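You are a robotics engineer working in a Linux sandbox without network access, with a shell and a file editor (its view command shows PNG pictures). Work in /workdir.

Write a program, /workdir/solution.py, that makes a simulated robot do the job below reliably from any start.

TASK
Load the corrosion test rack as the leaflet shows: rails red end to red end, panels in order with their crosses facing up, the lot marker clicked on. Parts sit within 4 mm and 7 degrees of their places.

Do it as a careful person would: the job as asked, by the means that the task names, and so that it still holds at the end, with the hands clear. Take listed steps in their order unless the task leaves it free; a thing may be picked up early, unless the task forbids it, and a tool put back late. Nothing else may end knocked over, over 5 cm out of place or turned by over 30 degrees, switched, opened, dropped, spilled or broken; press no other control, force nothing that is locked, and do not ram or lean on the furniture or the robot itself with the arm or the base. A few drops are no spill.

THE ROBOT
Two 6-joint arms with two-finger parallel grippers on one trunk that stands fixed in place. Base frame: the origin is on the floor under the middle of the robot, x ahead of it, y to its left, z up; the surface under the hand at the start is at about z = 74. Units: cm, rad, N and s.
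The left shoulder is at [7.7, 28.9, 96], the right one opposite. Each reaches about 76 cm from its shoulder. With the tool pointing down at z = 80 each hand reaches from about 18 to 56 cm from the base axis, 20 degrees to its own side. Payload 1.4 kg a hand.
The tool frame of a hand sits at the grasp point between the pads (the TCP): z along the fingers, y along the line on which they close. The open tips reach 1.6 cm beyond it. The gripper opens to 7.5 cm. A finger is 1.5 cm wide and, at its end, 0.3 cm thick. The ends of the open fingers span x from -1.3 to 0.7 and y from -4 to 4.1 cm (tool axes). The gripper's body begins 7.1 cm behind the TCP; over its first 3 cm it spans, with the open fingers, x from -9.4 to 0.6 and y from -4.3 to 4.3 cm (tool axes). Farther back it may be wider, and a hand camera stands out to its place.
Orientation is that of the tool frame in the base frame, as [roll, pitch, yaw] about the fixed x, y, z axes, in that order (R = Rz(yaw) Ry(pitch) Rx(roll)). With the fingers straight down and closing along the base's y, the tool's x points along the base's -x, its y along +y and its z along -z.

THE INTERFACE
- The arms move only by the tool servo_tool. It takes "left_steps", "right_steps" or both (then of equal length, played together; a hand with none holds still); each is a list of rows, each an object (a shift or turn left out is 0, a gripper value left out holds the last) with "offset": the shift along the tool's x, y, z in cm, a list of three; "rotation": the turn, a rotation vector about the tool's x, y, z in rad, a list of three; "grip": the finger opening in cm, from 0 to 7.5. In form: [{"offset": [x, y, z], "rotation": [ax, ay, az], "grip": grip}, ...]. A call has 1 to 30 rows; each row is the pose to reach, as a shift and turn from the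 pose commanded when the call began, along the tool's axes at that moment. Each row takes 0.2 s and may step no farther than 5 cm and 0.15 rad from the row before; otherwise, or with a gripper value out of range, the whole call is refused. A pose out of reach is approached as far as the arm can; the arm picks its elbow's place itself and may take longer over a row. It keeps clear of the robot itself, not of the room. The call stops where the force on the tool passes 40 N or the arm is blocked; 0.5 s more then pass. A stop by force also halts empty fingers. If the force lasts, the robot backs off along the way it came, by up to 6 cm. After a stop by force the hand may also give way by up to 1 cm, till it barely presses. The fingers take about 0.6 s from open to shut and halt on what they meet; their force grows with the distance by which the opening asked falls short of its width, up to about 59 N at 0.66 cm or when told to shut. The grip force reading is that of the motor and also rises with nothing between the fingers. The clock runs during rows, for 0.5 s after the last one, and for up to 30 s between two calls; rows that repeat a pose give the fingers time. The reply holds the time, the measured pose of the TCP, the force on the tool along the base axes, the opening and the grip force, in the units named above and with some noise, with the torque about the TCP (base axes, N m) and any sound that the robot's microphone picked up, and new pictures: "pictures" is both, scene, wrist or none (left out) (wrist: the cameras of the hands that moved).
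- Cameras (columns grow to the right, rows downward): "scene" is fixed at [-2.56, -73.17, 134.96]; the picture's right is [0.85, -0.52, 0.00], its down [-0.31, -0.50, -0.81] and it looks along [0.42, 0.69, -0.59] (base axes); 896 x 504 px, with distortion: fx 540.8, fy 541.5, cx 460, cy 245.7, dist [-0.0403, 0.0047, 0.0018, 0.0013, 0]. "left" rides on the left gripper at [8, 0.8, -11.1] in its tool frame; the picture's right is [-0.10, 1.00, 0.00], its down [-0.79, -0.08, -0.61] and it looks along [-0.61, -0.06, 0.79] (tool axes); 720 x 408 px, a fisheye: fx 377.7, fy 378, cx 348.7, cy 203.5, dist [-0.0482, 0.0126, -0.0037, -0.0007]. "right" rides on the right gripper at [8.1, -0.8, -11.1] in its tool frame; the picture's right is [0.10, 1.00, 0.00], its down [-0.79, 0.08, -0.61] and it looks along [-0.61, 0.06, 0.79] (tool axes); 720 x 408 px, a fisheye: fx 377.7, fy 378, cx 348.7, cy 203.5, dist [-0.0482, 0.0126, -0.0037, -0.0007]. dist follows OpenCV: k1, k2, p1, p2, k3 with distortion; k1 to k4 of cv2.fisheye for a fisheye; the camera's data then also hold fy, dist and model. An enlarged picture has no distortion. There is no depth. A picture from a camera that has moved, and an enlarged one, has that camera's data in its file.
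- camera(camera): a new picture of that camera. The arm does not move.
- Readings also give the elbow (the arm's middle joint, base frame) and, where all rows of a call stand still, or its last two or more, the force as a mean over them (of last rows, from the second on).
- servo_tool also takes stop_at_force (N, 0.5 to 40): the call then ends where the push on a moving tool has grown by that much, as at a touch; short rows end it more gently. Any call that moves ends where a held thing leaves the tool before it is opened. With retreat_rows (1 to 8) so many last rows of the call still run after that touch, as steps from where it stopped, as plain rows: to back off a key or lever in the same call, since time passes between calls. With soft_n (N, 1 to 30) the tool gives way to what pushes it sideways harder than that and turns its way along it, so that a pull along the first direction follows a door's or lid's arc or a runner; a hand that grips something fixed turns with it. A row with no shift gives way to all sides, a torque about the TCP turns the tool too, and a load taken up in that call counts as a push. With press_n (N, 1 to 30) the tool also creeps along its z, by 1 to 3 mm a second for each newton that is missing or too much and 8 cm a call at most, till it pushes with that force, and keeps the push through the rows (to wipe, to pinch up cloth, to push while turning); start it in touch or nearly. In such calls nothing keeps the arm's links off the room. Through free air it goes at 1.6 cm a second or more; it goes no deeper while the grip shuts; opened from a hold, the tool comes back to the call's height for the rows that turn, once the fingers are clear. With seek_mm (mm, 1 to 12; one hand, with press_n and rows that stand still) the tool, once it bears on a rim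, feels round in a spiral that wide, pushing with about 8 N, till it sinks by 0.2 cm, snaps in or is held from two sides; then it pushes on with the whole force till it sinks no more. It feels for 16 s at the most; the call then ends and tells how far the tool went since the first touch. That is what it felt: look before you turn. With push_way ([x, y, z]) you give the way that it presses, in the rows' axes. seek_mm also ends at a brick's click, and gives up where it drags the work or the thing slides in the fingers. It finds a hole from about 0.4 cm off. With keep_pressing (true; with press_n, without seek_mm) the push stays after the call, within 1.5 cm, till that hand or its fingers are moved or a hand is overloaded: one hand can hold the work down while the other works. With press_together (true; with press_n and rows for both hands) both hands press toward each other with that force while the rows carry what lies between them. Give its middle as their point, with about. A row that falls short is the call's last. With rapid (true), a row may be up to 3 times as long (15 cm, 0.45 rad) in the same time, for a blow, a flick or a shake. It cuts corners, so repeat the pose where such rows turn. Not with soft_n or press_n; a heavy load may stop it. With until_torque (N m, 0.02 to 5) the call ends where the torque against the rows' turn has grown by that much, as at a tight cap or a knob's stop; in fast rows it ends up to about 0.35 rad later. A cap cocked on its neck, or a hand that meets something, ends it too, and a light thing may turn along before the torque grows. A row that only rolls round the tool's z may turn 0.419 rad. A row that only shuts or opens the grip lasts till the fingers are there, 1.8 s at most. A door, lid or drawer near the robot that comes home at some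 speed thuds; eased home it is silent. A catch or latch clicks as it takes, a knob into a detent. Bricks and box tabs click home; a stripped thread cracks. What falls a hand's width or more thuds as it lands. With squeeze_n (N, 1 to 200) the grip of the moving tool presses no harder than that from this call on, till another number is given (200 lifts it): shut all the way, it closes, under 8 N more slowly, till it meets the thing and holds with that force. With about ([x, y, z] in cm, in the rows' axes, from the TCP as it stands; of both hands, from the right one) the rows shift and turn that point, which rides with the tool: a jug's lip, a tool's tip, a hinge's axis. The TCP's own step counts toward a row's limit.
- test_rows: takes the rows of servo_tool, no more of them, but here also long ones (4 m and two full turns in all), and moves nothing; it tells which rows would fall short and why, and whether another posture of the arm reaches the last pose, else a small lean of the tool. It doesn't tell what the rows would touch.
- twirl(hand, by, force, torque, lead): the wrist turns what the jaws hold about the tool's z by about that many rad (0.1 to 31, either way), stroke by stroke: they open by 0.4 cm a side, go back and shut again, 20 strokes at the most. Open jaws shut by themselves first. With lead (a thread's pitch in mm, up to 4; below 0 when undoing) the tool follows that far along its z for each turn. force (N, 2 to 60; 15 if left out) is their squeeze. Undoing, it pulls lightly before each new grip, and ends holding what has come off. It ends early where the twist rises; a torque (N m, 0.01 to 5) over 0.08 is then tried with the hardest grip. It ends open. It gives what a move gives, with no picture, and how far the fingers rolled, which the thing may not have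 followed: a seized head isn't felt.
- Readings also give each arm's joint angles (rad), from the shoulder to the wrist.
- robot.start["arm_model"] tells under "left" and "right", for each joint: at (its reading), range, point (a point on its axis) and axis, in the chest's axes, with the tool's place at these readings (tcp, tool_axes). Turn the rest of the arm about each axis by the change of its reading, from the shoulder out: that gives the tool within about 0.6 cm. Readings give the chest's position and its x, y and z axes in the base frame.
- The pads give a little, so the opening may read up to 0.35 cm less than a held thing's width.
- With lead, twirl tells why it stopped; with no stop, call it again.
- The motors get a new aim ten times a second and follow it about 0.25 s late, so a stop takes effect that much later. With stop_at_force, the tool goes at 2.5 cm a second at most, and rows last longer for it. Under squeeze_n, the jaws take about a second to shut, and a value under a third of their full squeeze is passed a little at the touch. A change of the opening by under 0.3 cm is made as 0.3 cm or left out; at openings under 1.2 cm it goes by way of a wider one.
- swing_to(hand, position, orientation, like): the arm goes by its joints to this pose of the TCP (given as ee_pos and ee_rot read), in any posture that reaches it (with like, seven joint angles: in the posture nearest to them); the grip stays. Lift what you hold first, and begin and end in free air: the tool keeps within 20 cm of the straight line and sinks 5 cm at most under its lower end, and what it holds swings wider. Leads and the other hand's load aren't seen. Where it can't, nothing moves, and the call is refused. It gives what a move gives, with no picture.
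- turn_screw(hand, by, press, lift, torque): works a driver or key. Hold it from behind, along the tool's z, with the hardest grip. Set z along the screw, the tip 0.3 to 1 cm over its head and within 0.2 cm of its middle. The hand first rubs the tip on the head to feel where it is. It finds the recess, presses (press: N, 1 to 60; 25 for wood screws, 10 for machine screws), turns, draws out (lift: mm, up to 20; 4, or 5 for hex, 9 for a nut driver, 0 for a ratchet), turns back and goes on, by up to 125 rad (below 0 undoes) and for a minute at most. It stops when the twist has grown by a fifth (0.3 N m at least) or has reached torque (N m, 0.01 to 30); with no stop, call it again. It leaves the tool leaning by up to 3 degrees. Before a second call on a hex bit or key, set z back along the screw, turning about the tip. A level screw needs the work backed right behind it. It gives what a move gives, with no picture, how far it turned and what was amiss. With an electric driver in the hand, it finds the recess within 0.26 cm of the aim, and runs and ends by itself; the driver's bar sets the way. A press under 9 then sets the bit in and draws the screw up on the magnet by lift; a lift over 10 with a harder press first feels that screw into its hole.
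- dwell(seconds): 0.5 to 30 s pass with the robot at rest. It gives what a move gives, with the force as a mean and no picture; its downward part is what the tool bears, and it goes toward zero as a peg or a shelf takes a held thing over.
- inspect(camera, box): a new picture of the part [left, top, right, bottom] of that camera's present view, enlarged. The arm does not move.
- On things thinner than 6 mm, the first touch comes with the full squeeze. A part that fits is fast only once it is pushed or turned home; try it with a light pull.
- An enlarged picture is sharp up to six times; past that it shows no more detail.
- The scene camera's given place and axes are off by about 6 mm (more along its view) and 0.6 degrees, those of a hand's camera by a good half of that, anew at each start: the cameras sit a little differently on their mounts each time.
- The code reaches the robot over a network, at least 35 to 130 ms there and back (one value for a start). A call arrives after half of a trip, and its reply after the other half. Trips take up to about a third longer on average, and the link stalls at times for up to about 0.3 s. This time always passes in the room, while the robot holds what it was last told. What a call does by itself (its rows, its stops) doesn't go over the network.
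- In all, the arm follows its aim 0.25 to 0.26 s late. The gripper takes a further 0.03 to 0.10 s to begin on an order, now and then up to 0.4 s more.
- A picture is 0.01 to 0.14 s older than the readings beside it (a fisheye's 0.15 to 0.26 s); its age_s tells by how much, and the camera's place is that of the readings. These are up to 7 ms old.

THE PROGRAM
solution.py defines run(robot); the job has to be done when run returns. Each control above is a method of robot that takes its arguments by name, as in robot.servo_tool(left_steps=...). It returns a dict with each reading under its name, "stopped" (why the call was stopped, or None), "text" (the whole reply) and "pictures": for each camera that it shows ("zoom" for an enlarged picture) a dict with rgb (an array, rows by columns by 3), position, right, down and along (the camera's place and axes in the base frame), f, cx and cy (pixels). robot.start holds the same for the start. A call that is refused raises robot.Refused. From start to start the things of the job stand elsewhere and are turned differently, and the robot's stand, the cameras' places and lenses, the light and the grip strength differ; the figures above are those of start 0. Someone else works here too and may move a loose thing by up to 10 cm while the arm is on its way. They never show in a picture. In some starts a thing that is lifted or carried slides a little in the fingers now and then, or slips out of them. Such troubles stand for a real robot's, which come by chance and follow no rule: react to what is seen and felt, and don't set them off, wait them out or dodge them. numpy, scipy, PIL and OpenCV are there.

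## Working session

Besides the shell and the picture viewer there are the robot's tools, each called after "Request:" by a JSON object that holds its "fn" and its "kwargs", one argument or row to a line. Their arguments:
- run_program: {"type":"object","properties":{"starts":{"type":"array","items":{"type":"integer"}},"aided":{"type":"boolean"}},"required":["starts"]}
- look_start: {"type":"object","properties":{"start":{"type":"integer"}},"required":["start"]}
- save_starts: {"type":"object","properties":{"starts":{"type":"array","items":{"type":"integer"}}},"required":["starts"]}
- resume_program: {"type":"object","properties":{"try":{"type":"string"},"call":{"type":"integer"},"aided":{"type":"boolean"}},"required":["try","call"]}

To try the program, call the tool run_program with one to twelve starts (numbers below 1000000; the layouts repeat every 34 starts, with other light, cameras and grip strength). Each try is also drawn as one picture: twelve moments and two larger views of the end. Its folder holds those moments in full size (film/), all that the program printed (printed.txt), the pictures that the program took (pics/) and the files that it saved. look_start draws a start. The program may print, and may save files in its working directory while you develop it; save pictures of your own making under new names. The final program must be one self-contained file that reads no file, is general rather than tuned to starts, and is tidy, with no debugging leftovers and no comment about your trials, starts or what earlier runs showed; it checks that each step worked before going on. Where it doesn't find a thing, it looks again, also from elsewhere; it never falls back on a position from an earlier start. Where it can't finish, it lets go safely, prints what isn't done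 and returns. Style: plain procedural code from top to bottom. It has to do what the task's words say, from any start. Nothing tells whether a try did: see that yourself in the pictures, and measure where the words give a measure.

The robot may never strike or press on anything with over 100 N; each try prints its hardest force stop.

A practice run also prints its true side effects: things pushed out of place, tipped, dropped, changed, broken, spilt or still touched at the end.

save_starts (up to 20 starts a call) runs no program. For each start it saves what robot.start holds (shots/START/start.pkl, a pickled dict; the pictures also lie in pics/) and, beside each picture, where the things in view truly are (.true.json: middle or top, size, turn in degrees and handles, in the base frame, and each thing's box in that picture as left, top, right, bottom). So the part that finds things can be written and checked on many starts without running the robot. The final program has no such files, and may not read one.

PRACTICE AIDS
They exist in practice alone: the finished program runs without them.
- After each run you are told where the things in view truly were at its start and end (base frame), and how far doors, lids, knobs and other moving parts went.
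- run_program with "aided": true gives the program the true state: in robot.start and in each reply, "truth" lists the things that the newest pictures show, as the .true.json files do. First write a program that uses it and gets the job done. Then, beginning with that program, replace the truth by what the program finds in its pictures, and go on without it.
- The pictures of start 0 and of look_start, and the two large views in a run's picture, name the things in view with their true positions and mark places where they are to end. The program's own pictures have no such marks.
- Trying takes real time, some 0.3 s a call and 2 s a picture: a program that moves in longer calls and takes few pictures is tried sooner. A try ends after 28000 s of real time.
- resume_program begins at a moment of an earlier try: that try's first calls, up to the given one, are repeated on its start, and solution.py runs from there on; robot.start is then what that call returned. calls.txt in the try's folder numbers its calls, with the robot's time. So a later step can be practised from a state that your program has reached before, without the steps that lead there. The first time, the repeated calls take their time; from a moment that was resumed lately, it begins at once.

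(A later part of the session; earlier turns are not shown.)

View /workdir/my/m.png

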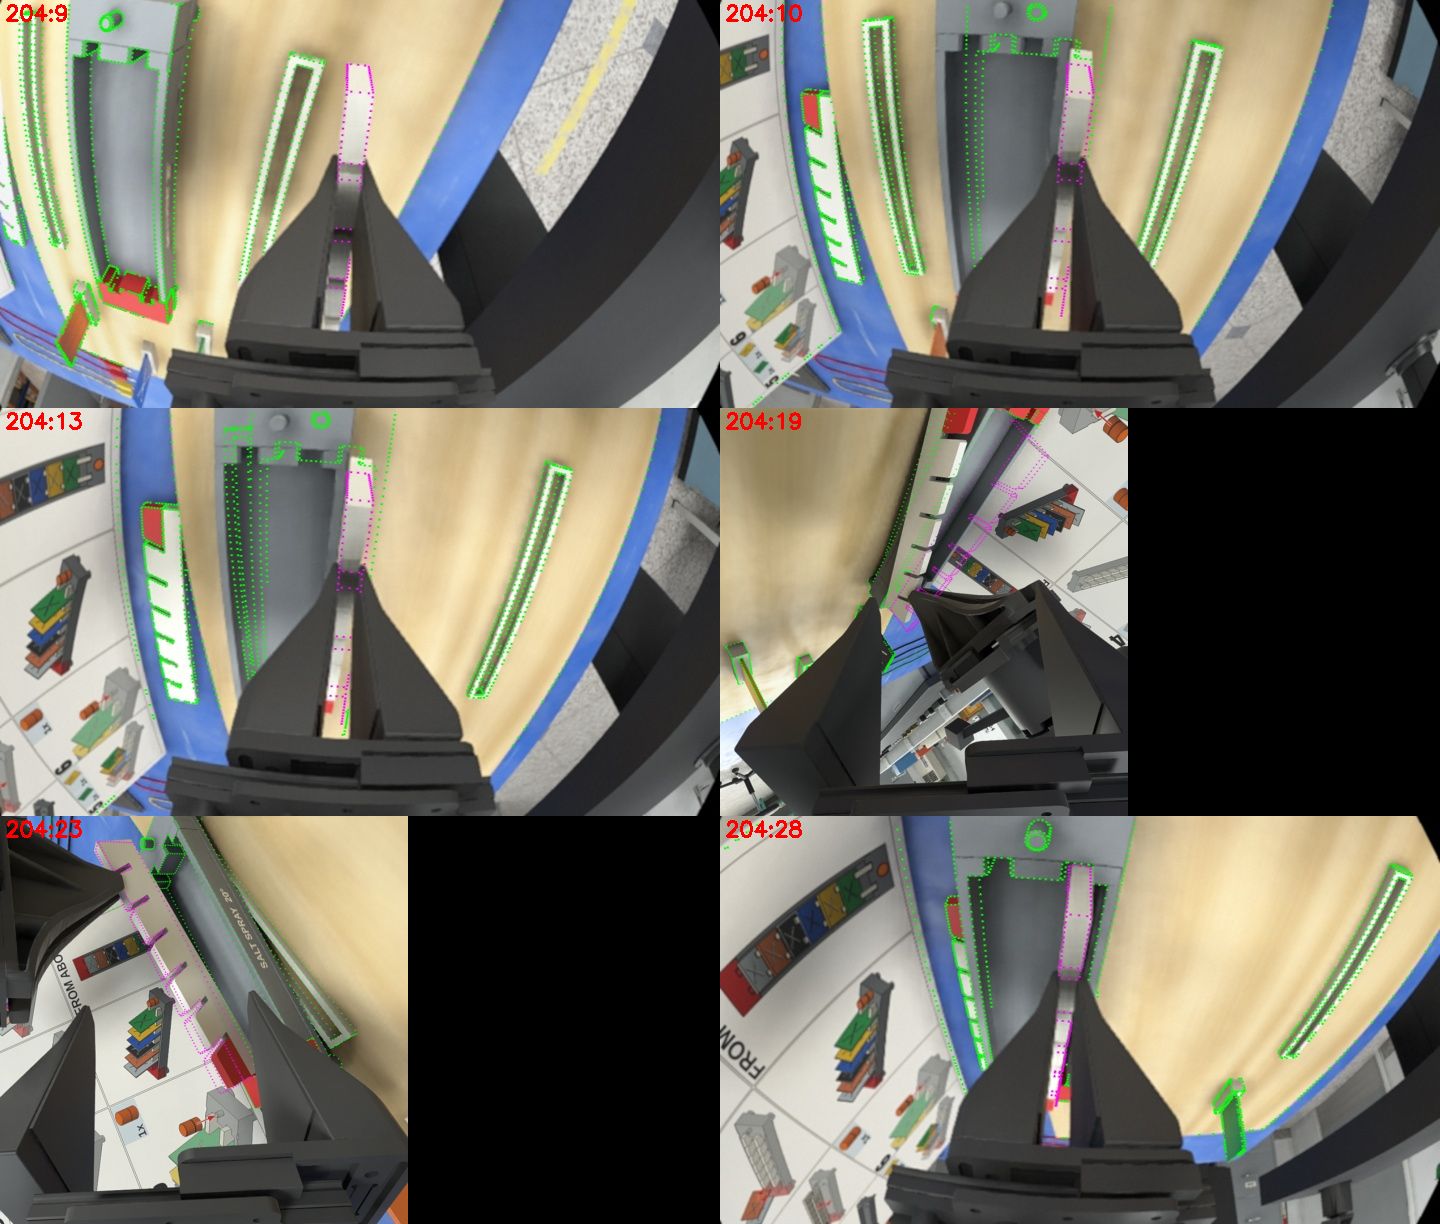

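```bash
cd /workdir && cat src/70_plan.py
```

```text
# ---------------------------------------------------------------- choosing grasps

HOVER = 5.5  # how far from a grasp or a seat the straight approach begins
TIP = FINGER[0][0]
HANDOVER_COST, REGRASP_COST = 4.0, 3.0


def grasp_rows(kind):
    """Grasps as: the point gripped, the closing line, the approach, how far the tips pass the point, width and cost."""
    def fan(point, closing, first, second, tilts, depth, width, cost):
        return [(point, sign * closing, np.cos(t) * first + np.sin(t) * second, depth, width, cost + 0.6 * t * t * (kind != 'marker'))
                for t in np.radians(tilts) for sign in (1, -1)]

    rows = []
    if kind == 'base':
        for x in (-4, 0, 4):
            rows += fan((x, 0, 2.5), Y, -Z, X, (-30, -15, 0, 15, 30), 0.75, 6.55, 0.1 * abs(x))
    if kind == 'rail':
        for x in -8.47 + 2.897 * np.arange(7):
            rows += fan((x, 0, 1.95), Y, -Z, X, range(-45, 46, 15), 0.75, 0.8, 0.008 * x * x)
            for side in (1, -1):
                for tilt in range(-40, 41, 20):
                    rows += fan((x - 0.3, 0, 1.5), Z, side * Y, X, [tilt], 0.1 - 0.45 * np.tan(np.radians(abs(tilt))), 3.0, 0.5 + 0.015 * x * x)
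    if kind == 'panel':
        for y in (-1.3, 0, 1.3):
            rows += fan((0, y, 6.4), X, -Z, Y, range(-60, 61, 15), 0.75, 0.3, 0.15 * abs(y))
            rows += fan((0, y, 1.1), X, Z, Y, (-45, 0, 45), 0.75, 0.3, 0.3)
        rows += fan((0, 0, 6.4), Y, -Z, X, range(-60, 61, 15), 0.75, 5.0, 0.7)
        rows += fan((0, 0, 1.1), Y, Z, X, (-30, -15, 0, 15, 30), 0.75, 5.0, 0.9)
        for side in (1, -1):
            for z in (2, 5.5):
                rows += fan((0, -1.4 * side, z), X, side * Y, Z, (-30, 0, 30), 0.75, 0.3, 0.3)
            rows += fan((0, 0, 3.75), Y, side * X, Z, (0,), 0.05, 5.0, 1.2)
            for z, way in ((6.4, -Z), (1.1, Z)):
                for tilt in (0, 20, 28, 35, 42, 50):
                    rows += fan((0, 0, z), Y, side * X, way, [tilt], 0.05 - 0.6 * np.tan(np.radians(tilt)), 5.0, 1.2)
            rows += fan((0, 0, 6.8), Y, side * X, -Z, (21, 24), 0.3, 5.0, 1.5)
    if kind == 'marker':
        for depth in (0.35, 0.65):
            rows += fan((0, 0, 0.15), Y, -Z, X, [0, 15, 30, 38, 46, 54, 62, 75, 90, 105, 120, 130, 140, 150], depth, 1.8, 0.65 - depth)
        rows += fan((0, 0, 0), Z, X, Y, (-48, -40, -30, -15, 0, 15, 30, 40, 48), 0.3, 2.6, 0.5)
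    return rows


def grasps_of(kind):
    def make():
        rows = grasp_rows(kind)
        poses = [from_axes(closing, way, point + (depth - TIP) * way) for point, closing, way, depth, _, _ in rows]
        return np.array(poses), np.array([row[4] for row in rows]), np.array([row[5] for row in rows])
    return cached(('grasps', kind), make)


def wide_opening(width):
    return min(7.5, width + 1.8)


def release_opening(width):
    return min(7.5, max(width + 0.65, 1.2))


def way_out(pose):
    """The direction in which a thing leaves its place: along its slot, or straight up."""
    return np.where(np.abs(pose[..., 2:3, 2]) > 0.7, pose[..., :3, 2] * np.sign(pose[..., 2:3, 2]), Z)


def way_off(pose, tool):
    """The direction in which open fingers come off a thing: its way out, as far as that runs between them."""
    across = (way_out(pose) * tool[..., :3, 1]).sum(-1, keepdims=True)
    return unit(way_out(pose) - across * tool[..., :3, 1] - np.abs(across) * tool[..., :3, 2])


def reach_costs(hand, name, poses, grasps, widths, opening):
    """For each pose of a thing and each grasp, the cost of the straight approach; infinite where it is not possible."""
    tools = poses[:, None] @ grasps
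    path = shifted(tools[:, :, None], way_off(poses[:, None], tools)[:, :, None] * np.array([[0], [2.5], [HOVER]]))
    joints, room = solve(hand, path)
    room, gaps, boxes = room.min(-1), np.full(room.shape[:2], -1.0), obstacles([name])
    near = (room > -0.06) & (path[:, :, 0, 2, 2] < 0)
    room[~near] = -1
    if near.any():
        room[near] = solve(hand, reading_for(hand, path[near]))[1].min(-1)
    for width in set(widths):
        some = (room > 0.035) & (widths == width)
        if some.any():
            balls = np.vstack([hand_balls(opening(width))] + ([jaw_balls()] if width > 4 else []))
            gaps[some] = in_parts(lambda part: arm_gaps(hand, part, balls, boxes).min(-1), joints[some])
    return np.where(gaps > 0.02, 0.07 / np.maximum(room, 0.01) + 0.05 / (np.maximum(gaps, 0) + 0.08), np.inf)


def in_hand_view(points):
    """Whether points, given in the tool frame, show in the hand's camera beside the shut fingers."""
    angle = np.arctan2(8 - points[..., 0], points[..., 2] + 11.1)
    return (angle > 0.17) & ((angle < 0.5) | (np.abs(points[..., 1]) > 2))


def blind_costs(kind, grasps):
    """What it costs that a grasp hides from the camera the corners that go in first, and what lies below them."""
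    corners = {'rail': [(-10, 0, 0), (10, 0, 0)], 'panel': [(0, -2.5, 0), (0, 2.5, 0), (0, 0, 0)]}.get(kind)
    return sum(0.75 * ~in_hand_view(apply(inv(grasps), corners - below * Z)).any(1) for below in (0, 3)) if corners else 0


def pick_leans(thing):
    """Ways in which a resting thing may give as the fingers shut on it, each with its cost."""
    upright, leans = abs(thing['pose'][2, 2]) > 0.7, np.array([[0], [-0.1], [0.1], [-0.2], [0.2]])
    if thing['kind'] == 'rail':
        return frame(turn=leans * X) if upright else frame(1.5 * Z, leans / 2 * X) @ frame(-1.5 * Z), 7 * np.abs(leans[:, 0])
    if thing['kind'] == 'marker' and upright:
        return frame(turn=np.arange(8)[:, None] * np.pi / 4 * Z), np.zeros(8)
    if thing['kind'] == 'marker':
        leans = np.array([[0], [-0.2], [0.2], [-0.4], [0.4], [-0.65], [0.65]])
        return frame(turn=leans * X), 25 * leans[:, 0] ** 2
    return np.eye(4)[None], np.zeros(1)


def standing_boxes(name, height):
    """The obstacles to a thing that rise above a height."""
    return [(pose, half) for pose, half in obstacles([name]) if pose[2, 3] + half[2] > height]


def clear_on_board(name, poses, gap):
    """Which poses of a thing lie well on the board and clear of all that stands on it."""
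    kind = kind_of(name)
    balls = part_balls(kind, np.eye(4))
    feet = [(x, y, 0) for x in (-11.43, 11.43) for y in (-2.42, 2.42)] if kind == 'base' else balls[:, :3]
    standing = standing_boxes(name, BOARD_Z + 0.3)
    return (inset(apply(poses, feet)) > gap).all(1) & (box_gaps(apply(poses, balls[:, :3]), balls[:, 3], standing) > gap)


def free_rests(name, count):
    """Poses in which a part can be put down for a new grip: a panel in an empty slot, other parts on the board."""
    if name in PANELS:
        slots = [THINGS['base']['pose'] @ seat_pose(other) for other in PANELS[PANELS.index(name):]]
        others = [THINGS[other]['pose'] for other in PANELS if other != name and other in THINGS]
        return np.array([slot @ frame(turn=turn * Z) for slot in slots for turn in (0, np.pi)
                         if all(apart(slot, other)[0] > 1.5 for other in others)])
    turn, height = RESTS[kind_of(name)][0]
    tries = RANDOM.uniform((-15, -33, -np.pi), (12, 33, np.pi), (3000, 3))
    poses = THINGS['board']['pose'] @ frame(tries * (1, 1, 0), tries * Z) @ frame(height * Z, turn)
    near = np.minimum(*(norm(poses[:, :2, 3] - arm_axis(hand)[:2], axis=1) for hand in HANDS)) < 50
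    return poses[near & clear_on_board(name, poses, 1.2 if name in RAILS else 2.5)][:count]


def seats_of(name):
    """The poses, in the frame of the base, in which a part is rightly placed."""
    if name in RAILS:
        taken = [(inv(THINGS['base']['pose']) @ THINGS[other]['pose'])[1, 3]
                 for other in RAILS if other != name and is_seated(other)]
        return np.array([seat_pose(name, side) for side in (1, -1) if not any(y * side > 0 for y in taken)])
    return seat_pose(name) @ frame(turn=np.arange(24 if name == 'marker' else 1)[:, None] * np.pi / 12 * Z)


def meeting_poses(kind):
    """Poses in which a part might be handed over."""
    def make():
        places = RANDOM.uniform((26, -14, 90), (46, 14, 104), (2500, 3))
        turns = Rotation.from_quat(RANDOM.normal(size=(2500, 4))).as_rotvec()
        return frame(places, turns) @ frame(-shape(kind)['points'].mean(0))
    return cached(('meetings', kind), make)


def meeting_room(hand, kind, grasps):
    """For each grasp, the meeting poses that a hand reaches with room to spare."""
    tools = grasps @ frame([[[0, 0, 0]], [-HOVER * Z]])
    return in_parts(lambda poses: solve(hand, poses[:, None, None] @ tools)[1].min(1) > 0.15, meeting_poses(kind), 50).T.astype(np.float32)


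def hand_gaps(grasps, widths, holder, holder_width):
    """The gap between the holding hand and another that comes in with each of the grasps."""
    held = hand_balls(release_opening(holder_width))
    gaps = np.zeros(len(grasps))
    for width in set(widths):
        balls = hand_balls(wide_opening(width))
        centres = apply(inv(holder) @ grasps[widths == width], balls[:, :3]).astype(np.float32)
        gaps[widths == width] = ball_gaps((centres, balls[:, 3]), (held[:, :3].astype(np.float32), held[:, 3]))
    return gaps


def handover_costs(giver, kind, holds, hold_widths):
    """For each hold of the giver and each grasp of the other hand, the cost of a handover."""
    grasps, widths, _ = grasps_of(kind)
    taker = cached(('room', kind, OTHER[giver]), lambda: meeting_room(OTHER[giver], kind, grasps))
    chances = meeting_room(giver, kind, holds) @ taker.T
    gaps = np.array([hand_gaps(grasps, widths, hold, width) for hold, width in zip(holds, hold_widths)])
    return np.where((chances > 0) & (gaps > 0.6), HANDOVER_COST + 6 / (chances + 1) + 1 / np.maximum(gaps, 0.6), np.inf)


def meeting_for(giver, name, grasp, width):
    """The best pose of a held part for handing it to the other hand, or None."""
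    thing, taker = THINGS[name], OTHER[giver]
    hold, poses = inv(thing['hold']), meeting_poses(thing['kind'])
    for noise in (0.15, 0.08):
        room = np.minimum.reduce([solve(hand, poses @ tool @ frame(-back * Z))[1]
                                  for hand, tool in ((giver, hold), (taker, grasp)) for back in (0, HOVER)])
        best = poses[np.argsort(-room)[:20]]
        poses = moved(np.repeat(best, 15, 0), RANDOM.normal(size=(300, 6)) * noise * [15, 15, 15, 1, 1, 1])
    worth = []
    for pose in best:
        (own_joints, own_room), (joints, room) = solve(giver, pose @ hold), solve(taker, pose @ grasp @ frame([[0, 0, 0], -HOVER * Z]))
        own, other = arm_balls(giver, own_joints, carried_balls(giver)), arm_balls(taker, joints, hand_balls(wide_opening(width)))
        gap = min(arm_gaps(giver, own_joints, carried_balls(giver), obstacles()),
                  arm_gaps(taker, joints, hand_balls(wide_opening(width)), obstacles()).min(),
                  ball_gaps(other, (own[0][-9:], own[1][-9:])).min(),
                  min(ball_gaps(own, (centres[-9:], other[1][-9:])) for centres in other[0]))
        worth.append(min(own_room, room.min(), 0.1 * (gap - 1.5)))
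    return best[np.argmax(worth)] if max(worth) > 0.07 else None


def plan(name, goals, thorough=False):
    """The next step that brings a thing nearer to one of the goal poses, or None.

    Works back from the goal: what each grasp of each hand still costs, with up to three changes of grip."""
    thing = THINGS[name]
    kind, holder = thing['kind'], thing['hand']
    grasps, widths, costs = grasps_of(kind)
    count = len(grasps)
    if not len(goals):
        return None
    if holder:
        grasps, widths, costs = np.concatenate([grasps, [inv(thing['hold'])]]), np.append(widths, thing['width']), np.append(costs, 0)
    placing = {hand: reach_costs(hand, name, goals, grasps, widths, release_opening) + blind_costs(kind, grasps) for hand in HANDS}
    left = {hand: placing[hand].min(0) for hand in HANDS}
    if holder:
        first = {hand: np.where((np.arange(count + 1) == count) & (hand == holder), 0, np.inf)[None] for hand in HANDS}
        options = [(left[holder][-1], 'place', goals[placing[holder][:, -1].argmin()], None)]
    else:
        leans, lean_costs = pick_leans(thing)
        first = {hand: reach_costs(hand, name, thing['pose'] @ leans, grasps, widths, wide_opening) + lean_costs[:, None] + costs
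                 for hand in HANDS}

    def cheapest():
        return np.inf if thorough else min((first[hand] + left[hand]).min() for hand in HANDS)

    rests, handing = None, None
    for changes in (1, 2, 3):
        if cheapest() < 2 + changes * REGRASP_COST or kind == 'base':
            break
        after = dict(left)
        if rests is None:
            rests = free_rests(name, 60)
            resting = {hand: reach_costs(hand, name, rests, grasps, widths, wide_opening) for hand in HANDS} if len(rests) else {}
        for hand in resting:
            onward = np.minimum(*((resting[next_hand] + costs + after[next_hand])[:, :count].min(1) for next_hand in HANDS))
            total = resting[hand] + onward[:, None] + REGRASP_COST + (kind == 'panel') * blind_costs(kind, grasps)
            left[hand] = np.minimum(left[hand], total.min(0))
            if hand == holder:
                options.append((total[:, -1].min(), 'rest', rests[total[:, -1].argmin()], None))
        if kind != 'marker' and cheapest() > 2 + changes * HANDOVER_COST:
            if handing is None:
                handing = {hand: cached(('handing', kind, hand), lambda: handover_costs(hand, kind, grasps[:count], widths[:count]))
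                           for hand in HANDS}
                if holder:
                    handing = {hand: np.vstack([handing[hand], handover_costs(hand, kind, grasps[-1:], widths[-1:])]) for hand in HANDS}
            for hand in HANDS:
                total = handing[hand] + (costs + after[OTHER[hand]])[:count]
                left[hand] = np.minimum(left[hand], total.min(1))
                if hand == holder:
                    options += [(total[-1, k], 'hand over', grasps[k], widths[k]) for k in np.argsort(total[-1])[:12 if thorough else 4]]
    if not holder:
        hand = min(HANDS, key=lambda hand: (first[hand] + left[hand]).min())
        total = first[hand] + left[hand] + RANDOM.uniform(0, 0.05 + 0.4 * STATE['setbacks'], first[hand].shape)
        lean, k = np.unravel_index(total.argmin(), total.shape)
        if np.isfinite(total[lean, k]):
            return dict(do='pick', hand=hand, grasp=grasps[k], lean=leans[lean], width=widths[k], cost=total[lean, k])
    for cost, action, pose, width in sorted(options, key=lambda option: option[0]) if holder else []:
        if np.isfinite(cost) and action != 'hand over':
            return dict(do=action, hand=holder, goal=pose, cost=cost)
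        meeting = meeting_for(holder, name, pose, width) if np.isfinite(cost) else None
        if meeting is not None:
            return dict(do=action, hand=holder, goal=meeting, grasp=pose, width=width, cost=cost)
    return plan(name, goals, True) if holder and not thorough else None


def in_the_way(name, goals):
    """The loose part that keeps the hands from another, or None. No part is put aside twice."""
    loose = [other for other in ORDER if other != name and not is_seated(other) and other not in STATE['put aside']]
    for other in sorted(loose, key=lambda other: apart(THINGS[other]['pose'], THINGS[name]['pose'])[0])[:2]:
        thing = THINGS.pop(other)
        step = plan(name, goals)
        THINGS[other] = thing
        if step:
            STATE['put aside'].append(other)
            return other
    return None


def places_aside(name):
    """Poses in which a part can wait for its turn; for a panel, those farthest along the rack."""
    return free_rests(name, 60)[-2 if name in PANELS else 0:]


def laid_flat(thing, shifts):
    """The poses in which a part would lie on its broad side after each of the shifts."""
    middle, thin = middle_of(thing), {'panel': 0, 'rail': 1, 'marker': 0}[thing['kind']]
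    up = thing['pose'][:3, thin] * np.sign(thing['pose'][2, thin] + 1e-9)
    flat = about(middle, np.append(-middle * Z, unit(np.cross(up, Z)) * np.arccos(min(up[2], 1)))) @ thing['pose']
    return shifted(flat, shifts + (ground(middle + shifts) + boxes_of(thing['kind'], flat)[0][1][thin])[:, None] * Z)


def way_to_drag(name):
    """A short, clear shift that takes a lying part to where the fingers can get at it, else one towards the arms, or None."""
    thing = THINGS[name]
    grasps, widths, _ = grasps_of(thing['kind'])
    balls, middle = part_balls(thing['kind'], thing['pose']), middle_of(thing)
    shifts = unit(RANDOM.normal(size=(400, 3)) * (1, 1, 0)) * RANDOM.uniform(1.5, 9, (400, 1))
    sweep = balls[:, :3] + shifts[:, None, None] * np.linspace(0, 1, 16)[:, None, None]
    gaps = box_gaps(sweep, balls[:, 3], standing_boxes(name, balls[:, 2].min()))
    level_ground = (np.abs(inset(middle + shifts)) > 1.5) & (ground(middle + shifts) <= ground(middle))
    shifts = shifts[(gaps > min(gaps[0, 0] - 0.15, 0.2)).all(1) & level_ground][:80]
    if not len(shifts):
        return None
    poses = laid_flat(thing, shifts)
    costs = np.min([reach_costs(hand, name, poses, grasps, widths, wide_opening) for hand in HANDS], (0, 2))
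    costs[box_gaps(apply(poses @ inv(thing['pose']), balls[:, :3]), balls[:, 3], standing_boxes(name, BOARD_Z + 0.3)) < 0.8] = np.inf
    costs = np.minimum(costs + 0.2 * norm(shifts, axis=1), np.min([norm(middle + shifts - arm_axis(hand), axis=1) for hand in HANDS], 0))
    return shifts[(costs + 2 * (ground(middle + shifts) < ground(middle)) + RANDOM.uniform(0, 1, len(shifts))).argmin()]


def fingertips_on(name, points):
    """A hand, and its pose about a point, with which the shut fingertips can bear down on each of the points."""
    turns = frame(turn=np.arange(24)[:, None] * np.pi / 12 * Z)
    slants = np.array([from_axes(Y, np.sin(t) * X - np.cos(t) * Z, 0.3 * np.abs(np.sin(t)) * Z) @ frame(-TIP * Z)
                       for t in np.radians(np.arange(-45, 46, 15))])
    costs = np.array([sum(reach_costs(hand, name, shifted(turns, point), slants, np.zeros(len(slants)), float) for point in points)
                      for hand in HANDS])
    costs += 4 * slants[:, 0, 2] ** 2 + RANDOM.uniform(0, 0.02 + 0.2 * STATE['setbacks'], costs.shape)
    if not np.isfinite(costs.min()):
        lose(name, 'no hand can press on the %s')
    side, turn, slant = np.unravel_index(costs.argmin(), costs.shape)
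    log('STEP press', name, HANDS[side], slant, costs.min())  #DBG
    return HANDS[side], turns[turn] @ slants[slant]


def level(pose):
    return frame((*pose[:2, 3], BOARD_Z), np.arctan2(pose[1, 0], pose[0, 0]) * Z)


def steady_poses():
    """The nearest poses in which the base stands with all its feet on the board."""
    changes = RANDOM.uniform(-1, 1, (4000, 6)) * RANDOM.uniform(0, 1, (4000, 1)) * (10, 10, 0, 0, 0, 0.4)
    changes = changes[np.argsort(norm(changes * (1, 1, 1, 1, 1, 8), axis=1))]
    poses = moved(np.tile(level(THINGS['base']['pose']), (4000, 1, 1)), changes)
    return poses[clear_on_board('base', poses, 0.5)][:5]


def base_is_steady():
    feet = apply(THINGS['base']['pose'], [(x, y, 0) for x in (-11.5, 11.5) for y in (-2.5, 2.5)])
    return (np.abs(feet[:, 2] - ground(feet)) < 0.3).all() and THINGS['base']['pose'][2, 2] > 0.999


def vantages(hand, target, facing):
    """Tool poses from which the hand's camera has a clear view of a point, best along a given normal."""
    ways = unit(RANDOM.normal(size=(3000, 3)) * (1, 1, 0.4) + 1.2 * Z)
    distances = RANDOM.uniform(20, 45, 3000)
    sideways = unit(np.cross(ways, RANDOM.normal(size=(3000, 3))))
    cameras = frame(target + ways * distances[:, None])
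    cameras[:, :3, :3] = np.stack([sideways, np.cross(sideways, ways), -ways], -1)
    tools = cameras @ frame(turn=-0.25 * X) @ inv(ARMS[hand]['mount'])
    joints, room = solve(hand, tools)
    costs = distances / 15 + 1.5 * (1 - np.abs(ways @ facing)) + 0.2 * np.abs(joints[:, 5]) + RANDOM.uniform(0, 0.3, 3000)
    fair = np.nonzero((room > 0.12) & (tools[:, 2, 3] > 88))[0]
    fair = fair[np.argsort(costs[fair])[:150]]
    if len(fair):
        bodies = list(THINGS.values()) + [body for body in robot_bodies() if body['camera'] != hand]
        fair = fair[(free_space(hand, joints[fair]) > 2.5) & (cast(target, ways[fair], bodies)[0] > distances[fair])]
    return tools[fair]
```

```bash
cd /workdir && cat src/40_motion.py; cat dev/t17.py; cat dev/dbg.py
```

```text
# ---------------------------------------------------------------- moving the arms
# The readings are some millimetres and degrees off the true pose. Every picture from a hand tells
# that error at one pose, and a linear model (joint offsets, sag, a skewed tool) carries it to others.

FIX_WEIGHTS = np.array([10, 10, 10, 250, 250, 250])


class Stuck(Exception):
    """A step that cannot be done as planned."""


def note(reply):
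    for hand, arm in ARMS.items():
        if hand + '_ee_pos' in reply:
            arm['read'] = frame(reply[hand + '_ee_pos'], Rotation.from_euler('xyz', reply[hand + '_ee_rot']).as_rotvec())
            arm['opening'], arm['force'] = reply[hand + '_opening'], np.array(reply[hand + '_wrist_force'])
    STATE['clicked'] = STATE.get('clicked') or any(word in str(reply.get('heard')) for word in ('snap', 'click'))
    carry_along()
    return reply


def error_terms(hand, read):
    _, (shoulder, elbow, wrist, hub, inward) = forward(hand, solve(hand, read)[0])
    across, z = unit(np.cross(Z, shoulder - arm_axis(hand))), read[..., :3, 2]
    axes = np.stack([0 * z + Z, across, across, across, inward, z], -2)
    points = np.stack([0 * z + arm_axis(hand), shoulder, elbow, wrist, hub, hub], -2)
    by_joint = np.swapaxes(np.concatenate([np.cross(axes, read[..., None, :3, 3] - points), axes], -1), -1, -2)
    torque = sum(np.cross(axes, place[..., None, :] - points)[..., 2] * mass * (np.arange(6) < last)
                 for place, mass, last in ((elbow, 0.5, 2), (wrist, 1.0, 3), (hub + 8 * z, 0.7, 5)))
    in_tool, in_room = np.zeros_like(by_joint), 0 * by_joint + np.diag([0.7, 0.7, 0.3, 0.004, 0.004, 0.01])
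    in_tool[..., :3, :3], in_tool[..., 3:, 3:] = 0.1 * read[..., :3, :3], 0.03 * read[..., :3, :3]
    return np.concatenate([0.03 * by_joint, (by_joint * torque[..., None, :])[..., 1:5] / [3000, 2000, 400, 300], in_tool, in_room], -1)


def reading_error(hand, read):
    arm = ARMS[hand]
    distance, angle = apart(arm['fix'], read)
    return error_terms(hand, read) @ arm['model'] + arm['rest'] * np.exp(-(distance / 15) ** 2 - (angle / 0.6) ** 2)[..., None]


def reading_doubt(hand):
    """The covariance of the error that is still left in the hand's pose."""
    terms = error_terms(hand, ARMS[hand]['read'])
    return terms @ inv(ARMS[hand]['normal']) @ terms.T + np.diag(1.5 / FIX_WEIGHTS) ** 2


def learn_error(hand, true, weight=1.0):
    arm = ARMS[hand]
    terms, error = error_terms(hand, arm['read']), change_of(arm['read'], true)
    distance, angle = apart(arm['fix'], arm['read'])
    weights = (FIX_WEIGHTS * weight * (0.3 if distance < 3 and angle < 0.1 else 1.0)) ** 2
    arm['normal'] += terms.T * weights @ terms
    arm['sum'] += terms.T * weights @ error
    arm['model'] = np.linalg.solve(arm['normal'], arm['sum'])
    arm['fix'], arm['rest'] = arm['read'], error - terms @ arm['model']
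    carry_along()


def tool_pose(hand):
    return moved(ARMS[hand]['read'], reading_error(hand, ARMS[hand]['read']))


def reading_for(hand, true):
    read = true
    for _ in range(3 if true.ndim == 2 else 1):
        read = moved(true, -reading_error(hand, read))
    return read


def carry_along():
    for thing in THINGS.values():
        if thing['hand']:
            thing['pose'] = tool_pose(thing['hand']) @ thing['hold']
        elif thing['seated']:
            thing['pose'] = THINGS['base']['pose'] @ thing['seat'] if 'base' in THINGS else np.eye(4)


def load_of(hand):
    return next((name for name, thing in THINGS.items() if thing['hand'] == hand), None)


def middle_of(thing):
    return apply(thing['pose'], [thing['shape']['points'].mean(0)])[0]


def lose(name, complaint='the %s is not where it was'):
    """Forgets a thing that is not where it should be; the search for it begins there."""
    lost = STATE['lost'] = THINGS.pop(name)
    group = [lost] + [thing for thing in THINGS.values() if thing['seated'] and name == 'base']
    STATE['last seen'] = [box for thing in group if not thing['hand'] for box in boxes_of(thing['kind'], thing['pose'])]
    carry_along()
    raise Stuck(complaint % name)


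def is_empty(hand, width):
    return ARMS[hand]['opening'] < max(width - 0.45, 0.1)


def rows_for(hand, poses):
    """The rows that lead through poses; their rotation vectors run on smoothly past half a turn."""
    steps = inv(ARMS[hand]['order']) @ poses
    turns = turn_of(steps)
    for before, turn in zip(turns, turns[1:]):
        if norm(turn - before) > np.pi:
            turn -= 2 * np.pi * unit(turn)
    return [dict(offset=step[:3, 3].tolist(), rotation=turn.tolist()) for step, turn in zip(steps, turns)]


def follow(hand, path, share=0.1, **options):
    """Plays a list of poses, given as readings, keeps track of the pose that is commanded, and tells whether it got through.

    The given share of the arm's lag at the end is made up for in the moves that follow."""
    arm, load = ARMS[hand], load_of(hand)
    for first in range(0, len(path), 28):
        part = np.array(path[first:first + 28])
        rows = rows_for(hand, part)
        reply = note(STATE['robot'].servo_tool(**{hand + '_steps': rows + rows[-1:]}, **options))
        log('  servo', hand, len(rows), 'F', arm['force'], 'op', arm['opening'], 'lag', change_of(part[-1], arm['read']) * [1, 1, 1, 57, 57, 57], reply=reply)  #DBG
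        stopped = reply['stopped'] or 'out of reach' in reply['text']
        if stopped:
            passed = np.array([pose for a, b in zip([arm['order'], *part], part) for pose in line(a, b, 0.05)])
            distances, angles = apart(passed, arm['read'])
            nearest = (distances + 10 * angles).argmin()
            arm['order'] = passed[nearest] if distances[nearest] < 0.6 and angles[nearest] < 0.03 else arm['read']
        else:
            arm['order'] = moved(part[-1], np.dot(share, change_of(part[-1], arm['read'])) * (first + 28 >= len(path)))
        if load and is_empty(hand, THINGS[load]['width']):
            lose(load)
        if stopped:
            return False
    return True


def line(start, goal, step=1.5):
    change = change_of(start, goal)
    count = int(max(1, np.ceil(norm(change[:3]) / step), np.ceil(norm(change[3:]) / min(0.08, step / 10))))
    return [moved(start, change * (k + 1) / count) for k in range(count)]


def move_line(hand, goal, step=1.5, **options):
    return follow(hand, line(ARMS[hand]['order'], reading_for(hand, goal), step), **options)


def feel_along(hand, goals, slack=0.45, steer=0 * X):
    """Goes through poses in short steps; gives up, and says so, where something holds the tool back.

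    The arm's lag is made up for only along the direction to steer in."""
    share = np.pad(0.5 * np.outer(steer, steer), (0, 3))
    for start, goal in zip([tool_pose(hand), *goals], goals):
        for pose in line(start, goal, 0.6):
            if not move_line(hand, pose, 0.25, share=share, stop_at_force=35) or apart(tool_pose(hand), pose)[0] > slack:
                return False
    return True


def set_grip(hand, opening, rows=2, **options):
    steps = [dict(grip=float(np.clip(opening, 0, 7.5)))] * rows
    reply = note(STATE['robot'].servo_tool(**{hand + '_steps': steps}, **options))
    log('grip', hand, opening, reply['stopped'], 'op', ARMS[hand]['opening'], 'F', ARMS[hand]['force'], reply[hand + '_gripper_force'], reply=reply)  #DBG
    return reply


def carried_balls(hand):
    name, balls = load_of(hand), hand_balls(ARMS[hand]['opening'])
    return np.vstack([balls, part_balls(THINGS[name]['kind'], THINGS[name]['hold'])]) if name else balls


def free_space(hand, joints):
    """The gap between an arm, with its load, and all else, for a stack of joint angles."""
    other = OTHER[hand]
    own = arm_balls(hand, joints, carried_balls(hand))
    others = arm_balls(other, solve(other, tool_pose(other))[0], carried_balls(other))
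    gaps = arm_gaps(hand, joints, carried_balls(hand), obstacles())
    near = (norm(own[0] - others[0][0], axis=-1).min(-1) < 30) | (ball_gaps(own, (others[0][-9:], others[1][-9:])) < 5)
    if near.any():
        gaps[near] = np.minimum(gaps[near], ball_gaps((own[0][near], own[1]), others))
    hub = forward(hand, joints)[1][3] - arm_axis(hand)
    return np.minimum(gaps, (hub * in_plane(-SIDE[hand] * joints[..., 0], 0 * joints[..., 0] + np.pi / 2)).sum(-1) - 10)


def between(hand, here, there, spacing):
    """Joint angles on the line from here to there, so close that no part of the hand moves farther than the spacing."""
    poses = forward(hand, np.linspace(here, there, 9))[0]
    distances, angles = apart(poses[:-1], poses[1:])
    return np.linspace(here, there, 2 + int(8.4 * np.maximum(distances, 27 * angles).max() / spacing))[1:]


def routes(hand, start, goal):
    """Clear ways from start to goal, as joint angles to pass through, the plainest first. Where need be they rise at both ends."""
    ends = np.array([start, goal])
    end_gaps, end_poses = free_space(hand, ends), forward(hand, ends)[0]
    if end_gaps[1] < -0.5:
        return

    def clear(joints, margin):
        distances = norm(forward(hand, joints)[0][..., None, :3, 3] - end_poses[:, :3, 3], axis=-1)
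        return (free_space(hand, joints) >= np.minimum((end_gaps - 0.25 + 0.1 * distances).min(-1), margin)).all(-1)

    if clear(between(hand, start, goal, 1.2), 3.5):
        yield ends
    for noise, margin in ((0.03, 3.5), (0.15, 3.5), (0.3, 3.5), (0.15, 2), (0.3, 2), (0.5, 2), (0.5, 2), (0.7, 2), (0.3, 1.2), (0.5, 1.2)):
        lifts = RANDOM.uniform(0, 10, (40, 2, 1)) * (Z + RANDOM.normal(size=(40, 2, 3)) * noise)
        lifted, room = solve(hand, shifted(end_poses, lifts))
        lifted = np.where(room[..., None] > 0.03, lifted, ends)
        vias = lifted[:, :1] + np.diff(lifted, axis=1) * np.sort(RANDOM.uniform(0, 1, (40, 2, 1)), 1)
        vias += noise * ((RANDOM.normal(size=(40, 1, 6)) + 0.4 * RANDOM.normal(size=(40, 2, 6))) * [0.5, 1, 1, 1, 0.7, 0.7] - [0, 0.7, 0, 0, 0, 0])
        vias = np.clip(vias, LOWEST + [0.1, 0.1, 0.4, 0.1, 0.3, 0.1], HIGHEST - 0.1)
        ways = np.concatenate([np.tile(start, (40, 1, 1)), lifted[:, :1], vias, lifted[:, 1:], np.tile(goal, (40, 1, 1))], 1)
        ways = ways[clear(np.linspace(ways[:, :-1], ways[:, 1:], 5, False, axis=2).reshape(40, -1, 6), margin)]
        for way in ways[np.argsort(norm(np.diff(ways, axis=1), axis=-1).sum(1))][:8]:
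            if clear(np.vstack([between(hand, here, there, 1.2) for here, there in zip(way, way[1:])]), margin):
                yield way


def can_follow(hand, path):
    """Asks the robot whether it can follow a path, short of the last step."""
    some = path[np.unique(np.linspace(0, max(len(path) - 3, 0), 30).round().astype(int))]
    text = STATE['robot'].test_rows(**{hand + '_steps': rows_for(hand, some)})['text']
    if 'every row' not in text: log('  test', hand, len(path), text)  #DBG
    return 'fall short' not in text


def try_travel(hand, goal):
    """Takes the tool to a pose through free air, and tells whether there was a way."""
    start, end = solve(hand, np.array([tool_pose(hand), goal]))[0]
    ends, room = solve(hand, np.array([ARMS[hand]['order'], reading_for(hand, goal)]))
    for corners in islice(routes(hand, start, end), 20 if room[1] > -0.02 else 0):
        corners = corners + np.linspace(ends[0] - start, ends[1] - end, len(corners))
        corners[1:] = np.clip(corners[1:], LOWEST + [0.02, 0.02, 0.3, 0.02, 0.02, 0.02], HIGHEST - 0.02)
        legs = [np.vstack([between(hand, here, there, 3.5), there]) for here, there in zip(corners, corners[1:])]
        path = forward(hand, np.vstack(legs))[0]
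        if can_follow(hand, path):
            follow(hand, path)
            if apart(ARMS[hand]['read'], path[-1])[0] > 2.5:
                raise Stuck('the %s hand was stopped on its way' % hand)
            return True
    return False


def make_room(hand):
    """Moves a hand that is near the other a short way off, to where it is clear of everything."""
    here, other = tool_pose(hand), tool_pose(OTHER[hand])
    goals = moved(np.tile(here, (300, 1, 1)), RANDOM.normal(size=(300, 6)) * (6, 6, 4, 0.12, 0.12, 0.12))
    joints, room = solve(hand, goals)
    goals = goals[(room > 0.1) & (free_space(hand, joints) > 3.5)]
    if apart(here, other)[0] < 35 and len(goals):
        gains = apart(goals, other)[0] - 0.5 * apart(goals, here)[0]
        any(try_travel(hand, goal) for goal in goals[np.argsort(-gains)[:3]])


def travel(hand, goal):
    if not try_travel(hand, goal):
        make_room(OTHER[hand])
        make_room(hand)
        raise Stuck('no clear way for the %s hand' % hand)
exec(open('/workdir/dev/hs.py').read())
LEAD={'rail':[(-10,0,0),(10,0,0)],'panel':[(0,-2.5,0),(0,2.5,0)],'marker':[(0,0,-1.3)]}
R=pickle.load(open('/workdir/my/hs%s.pkl'%sys.argv[1],'rb'));D=[]
for c in R:
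    views=load_case(c);t=THINGS[c['name']]
    old=tool_pose(t['hand'])@frame(c['old'][:3],np.array(c['old'][3:])/57)@inv(t['grasp'])
    there=check_hold(c['name'],views)
    d=np.abs((apply(old,LEAD[t['kind']])-apply(t['pose'],LEAD[t['kind']]))@old[:3,:3]);D.append(d[:,:2].max())
    if d[:,:2].max()>.12 or d.max()>.3 or there is False:print(c['dir'][14:-1],c['zoom'],c['name'],c['width'],c['cam'][0],'ok ' if c['ok'] else 'BAD',d.max(0),np.array(c['old'])[[0,2,4]],slip(t)[[0,2,4]],there,flush=True)
print(np.percentile(D,[50,75,90,97]))
import pickle as _pk, time as _tm
np.set_printoptions(precision=2, suppress=True, linewidth=200)
_LOG = {}
def log(*a, reply=None):
    if 'f' not in _LOG: _LOG['f'] = open('log.txt', 'a'); _LOG['n'] = 0
    if reply is not None:
        _LOG['t'] = reply.get('time', _LOG.get('t', 0))
        extra = [l for l in reply.get('text', '').split('\n') if l.split(':')[0].replace('left_', '').replace('right_', '') not in ('time', 'ee_pos', 'ee_rot', 'wrist_force', 'wrist_torque', 'opening', 'gripper_force', 'joint angles', 'elbow', 'chest position', 'chest axes', 'mean force', '') and 'joints allow' not in l]
        if extra: a = a + ('TEXT', ' | '.join(extra)[:400])
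    print('%6.1f' % _LOG.get('t', 0), *[round(float(x), 2) if isinstance(x, (float, np.floating)) else x for x in a], file=_LOG['f'], flush=True)
def snap(tag, view):
    _LOG['n'] = _LOG.get('n', 0) + 1
    im = view['rgb'][:, :, ::-1].copy()
    st = RANDOM.bit_generator.state
    for movers, col in (([t for t in THINGS.values() if not t['hand']], (0, 255, 0)), ([t for t in THINGS.values() if t['hand']], (255, 0, 255))):
        if movers:
            for u in project(view, visible_edges(view, movers)[0]): cv2.circle(im, (int(u[0] * 16 + .5), int(u[1] * 16 + .5)), 8, col, -1, cv2.LINE_AA, 4)
    cv2.imwrite('s%03d.jpg' % _LOG['n'], im)
    strip = lambda d: {k: v for k, v in d.items() if k not in ('shape', 'smooth', 'maps', 'colours', 'robot', 'rgb')}
    _pk.dump(dict(arms=ARMS, state={k: (strip(v) if k == 'scene' else v) for k, v in STATE.items() if k != 'robot'}, things={n: strip(t) for n, t in THINGS.items()}, view=strip(view), png=cv2.imencode('.png', view['rgb'])[1]), open('s%03d.pkl' % _LOG['n'], 'wb'))
    log(' snap', _LOG['n'], tag, view['camera'], 'cpu', _tm.process_time(), 'wall', _tm.time() - _LOG.setdefault('w', _tm.time()))
def report():
    for n, t in THINGS.items(): log('THING', n, middle_of(t), turn_of(t['pose']) * 57.3, t['sure'], t['votes'])
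def accuracy(name):
    T = _LOG.get('truth')
    if not T or 'base' not in THINGS or name == 'base': return
    t = THINGS[name]
    mid = lambda t: apply(t['pose'], [(t['shape']['points'].min(0) + t['shape']['points'].max(0)) / 2])[0]
    key = 'rail' if name in RAILS else name + ' ' if name in PANELS else name
    c = [np.array(x['centre']) for x in T if key in x['name'] and 'plug' not in x['name'] and 'lead' not in x['name']]
    b = [np.array(x['centre']) for x in T if 'rack base' in x['name']]
    if c and b:
        c = min(c, key=lambda p: norm(p - mid(t)))
        err = (mid(t) - mid(THINGS['base']) - 0.05 * Z) - (c - b[0])
        log('  ACC', name, err, 'tool', err @ tool_pose(t['hand'])[:3, :3], 'baseerr', mid(THINGS['base']) - b[0])
class _Robot:
    def __init__(self, r): self._r = r; self.start = r.start; self.Refused = r.Refused
    def __getattr__(self, k):
        def call(**a):
            r = getattr(self._r, k)(**a)
            if k == 'camera' and r.get('truth'): _LOG['truth'] = r['truth']['things'] if isinstance(r['truth'], dict) else r['truth']
            return r
        return call
_run = run
def run(robot):
    import resource
    try: _run(_Robot(robot))
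    finally: log('RSS', resource.getrusage(resource.RUSAGE_SELF).ru_maxrss // 1024, 'cpu', _tm.process_time())
```

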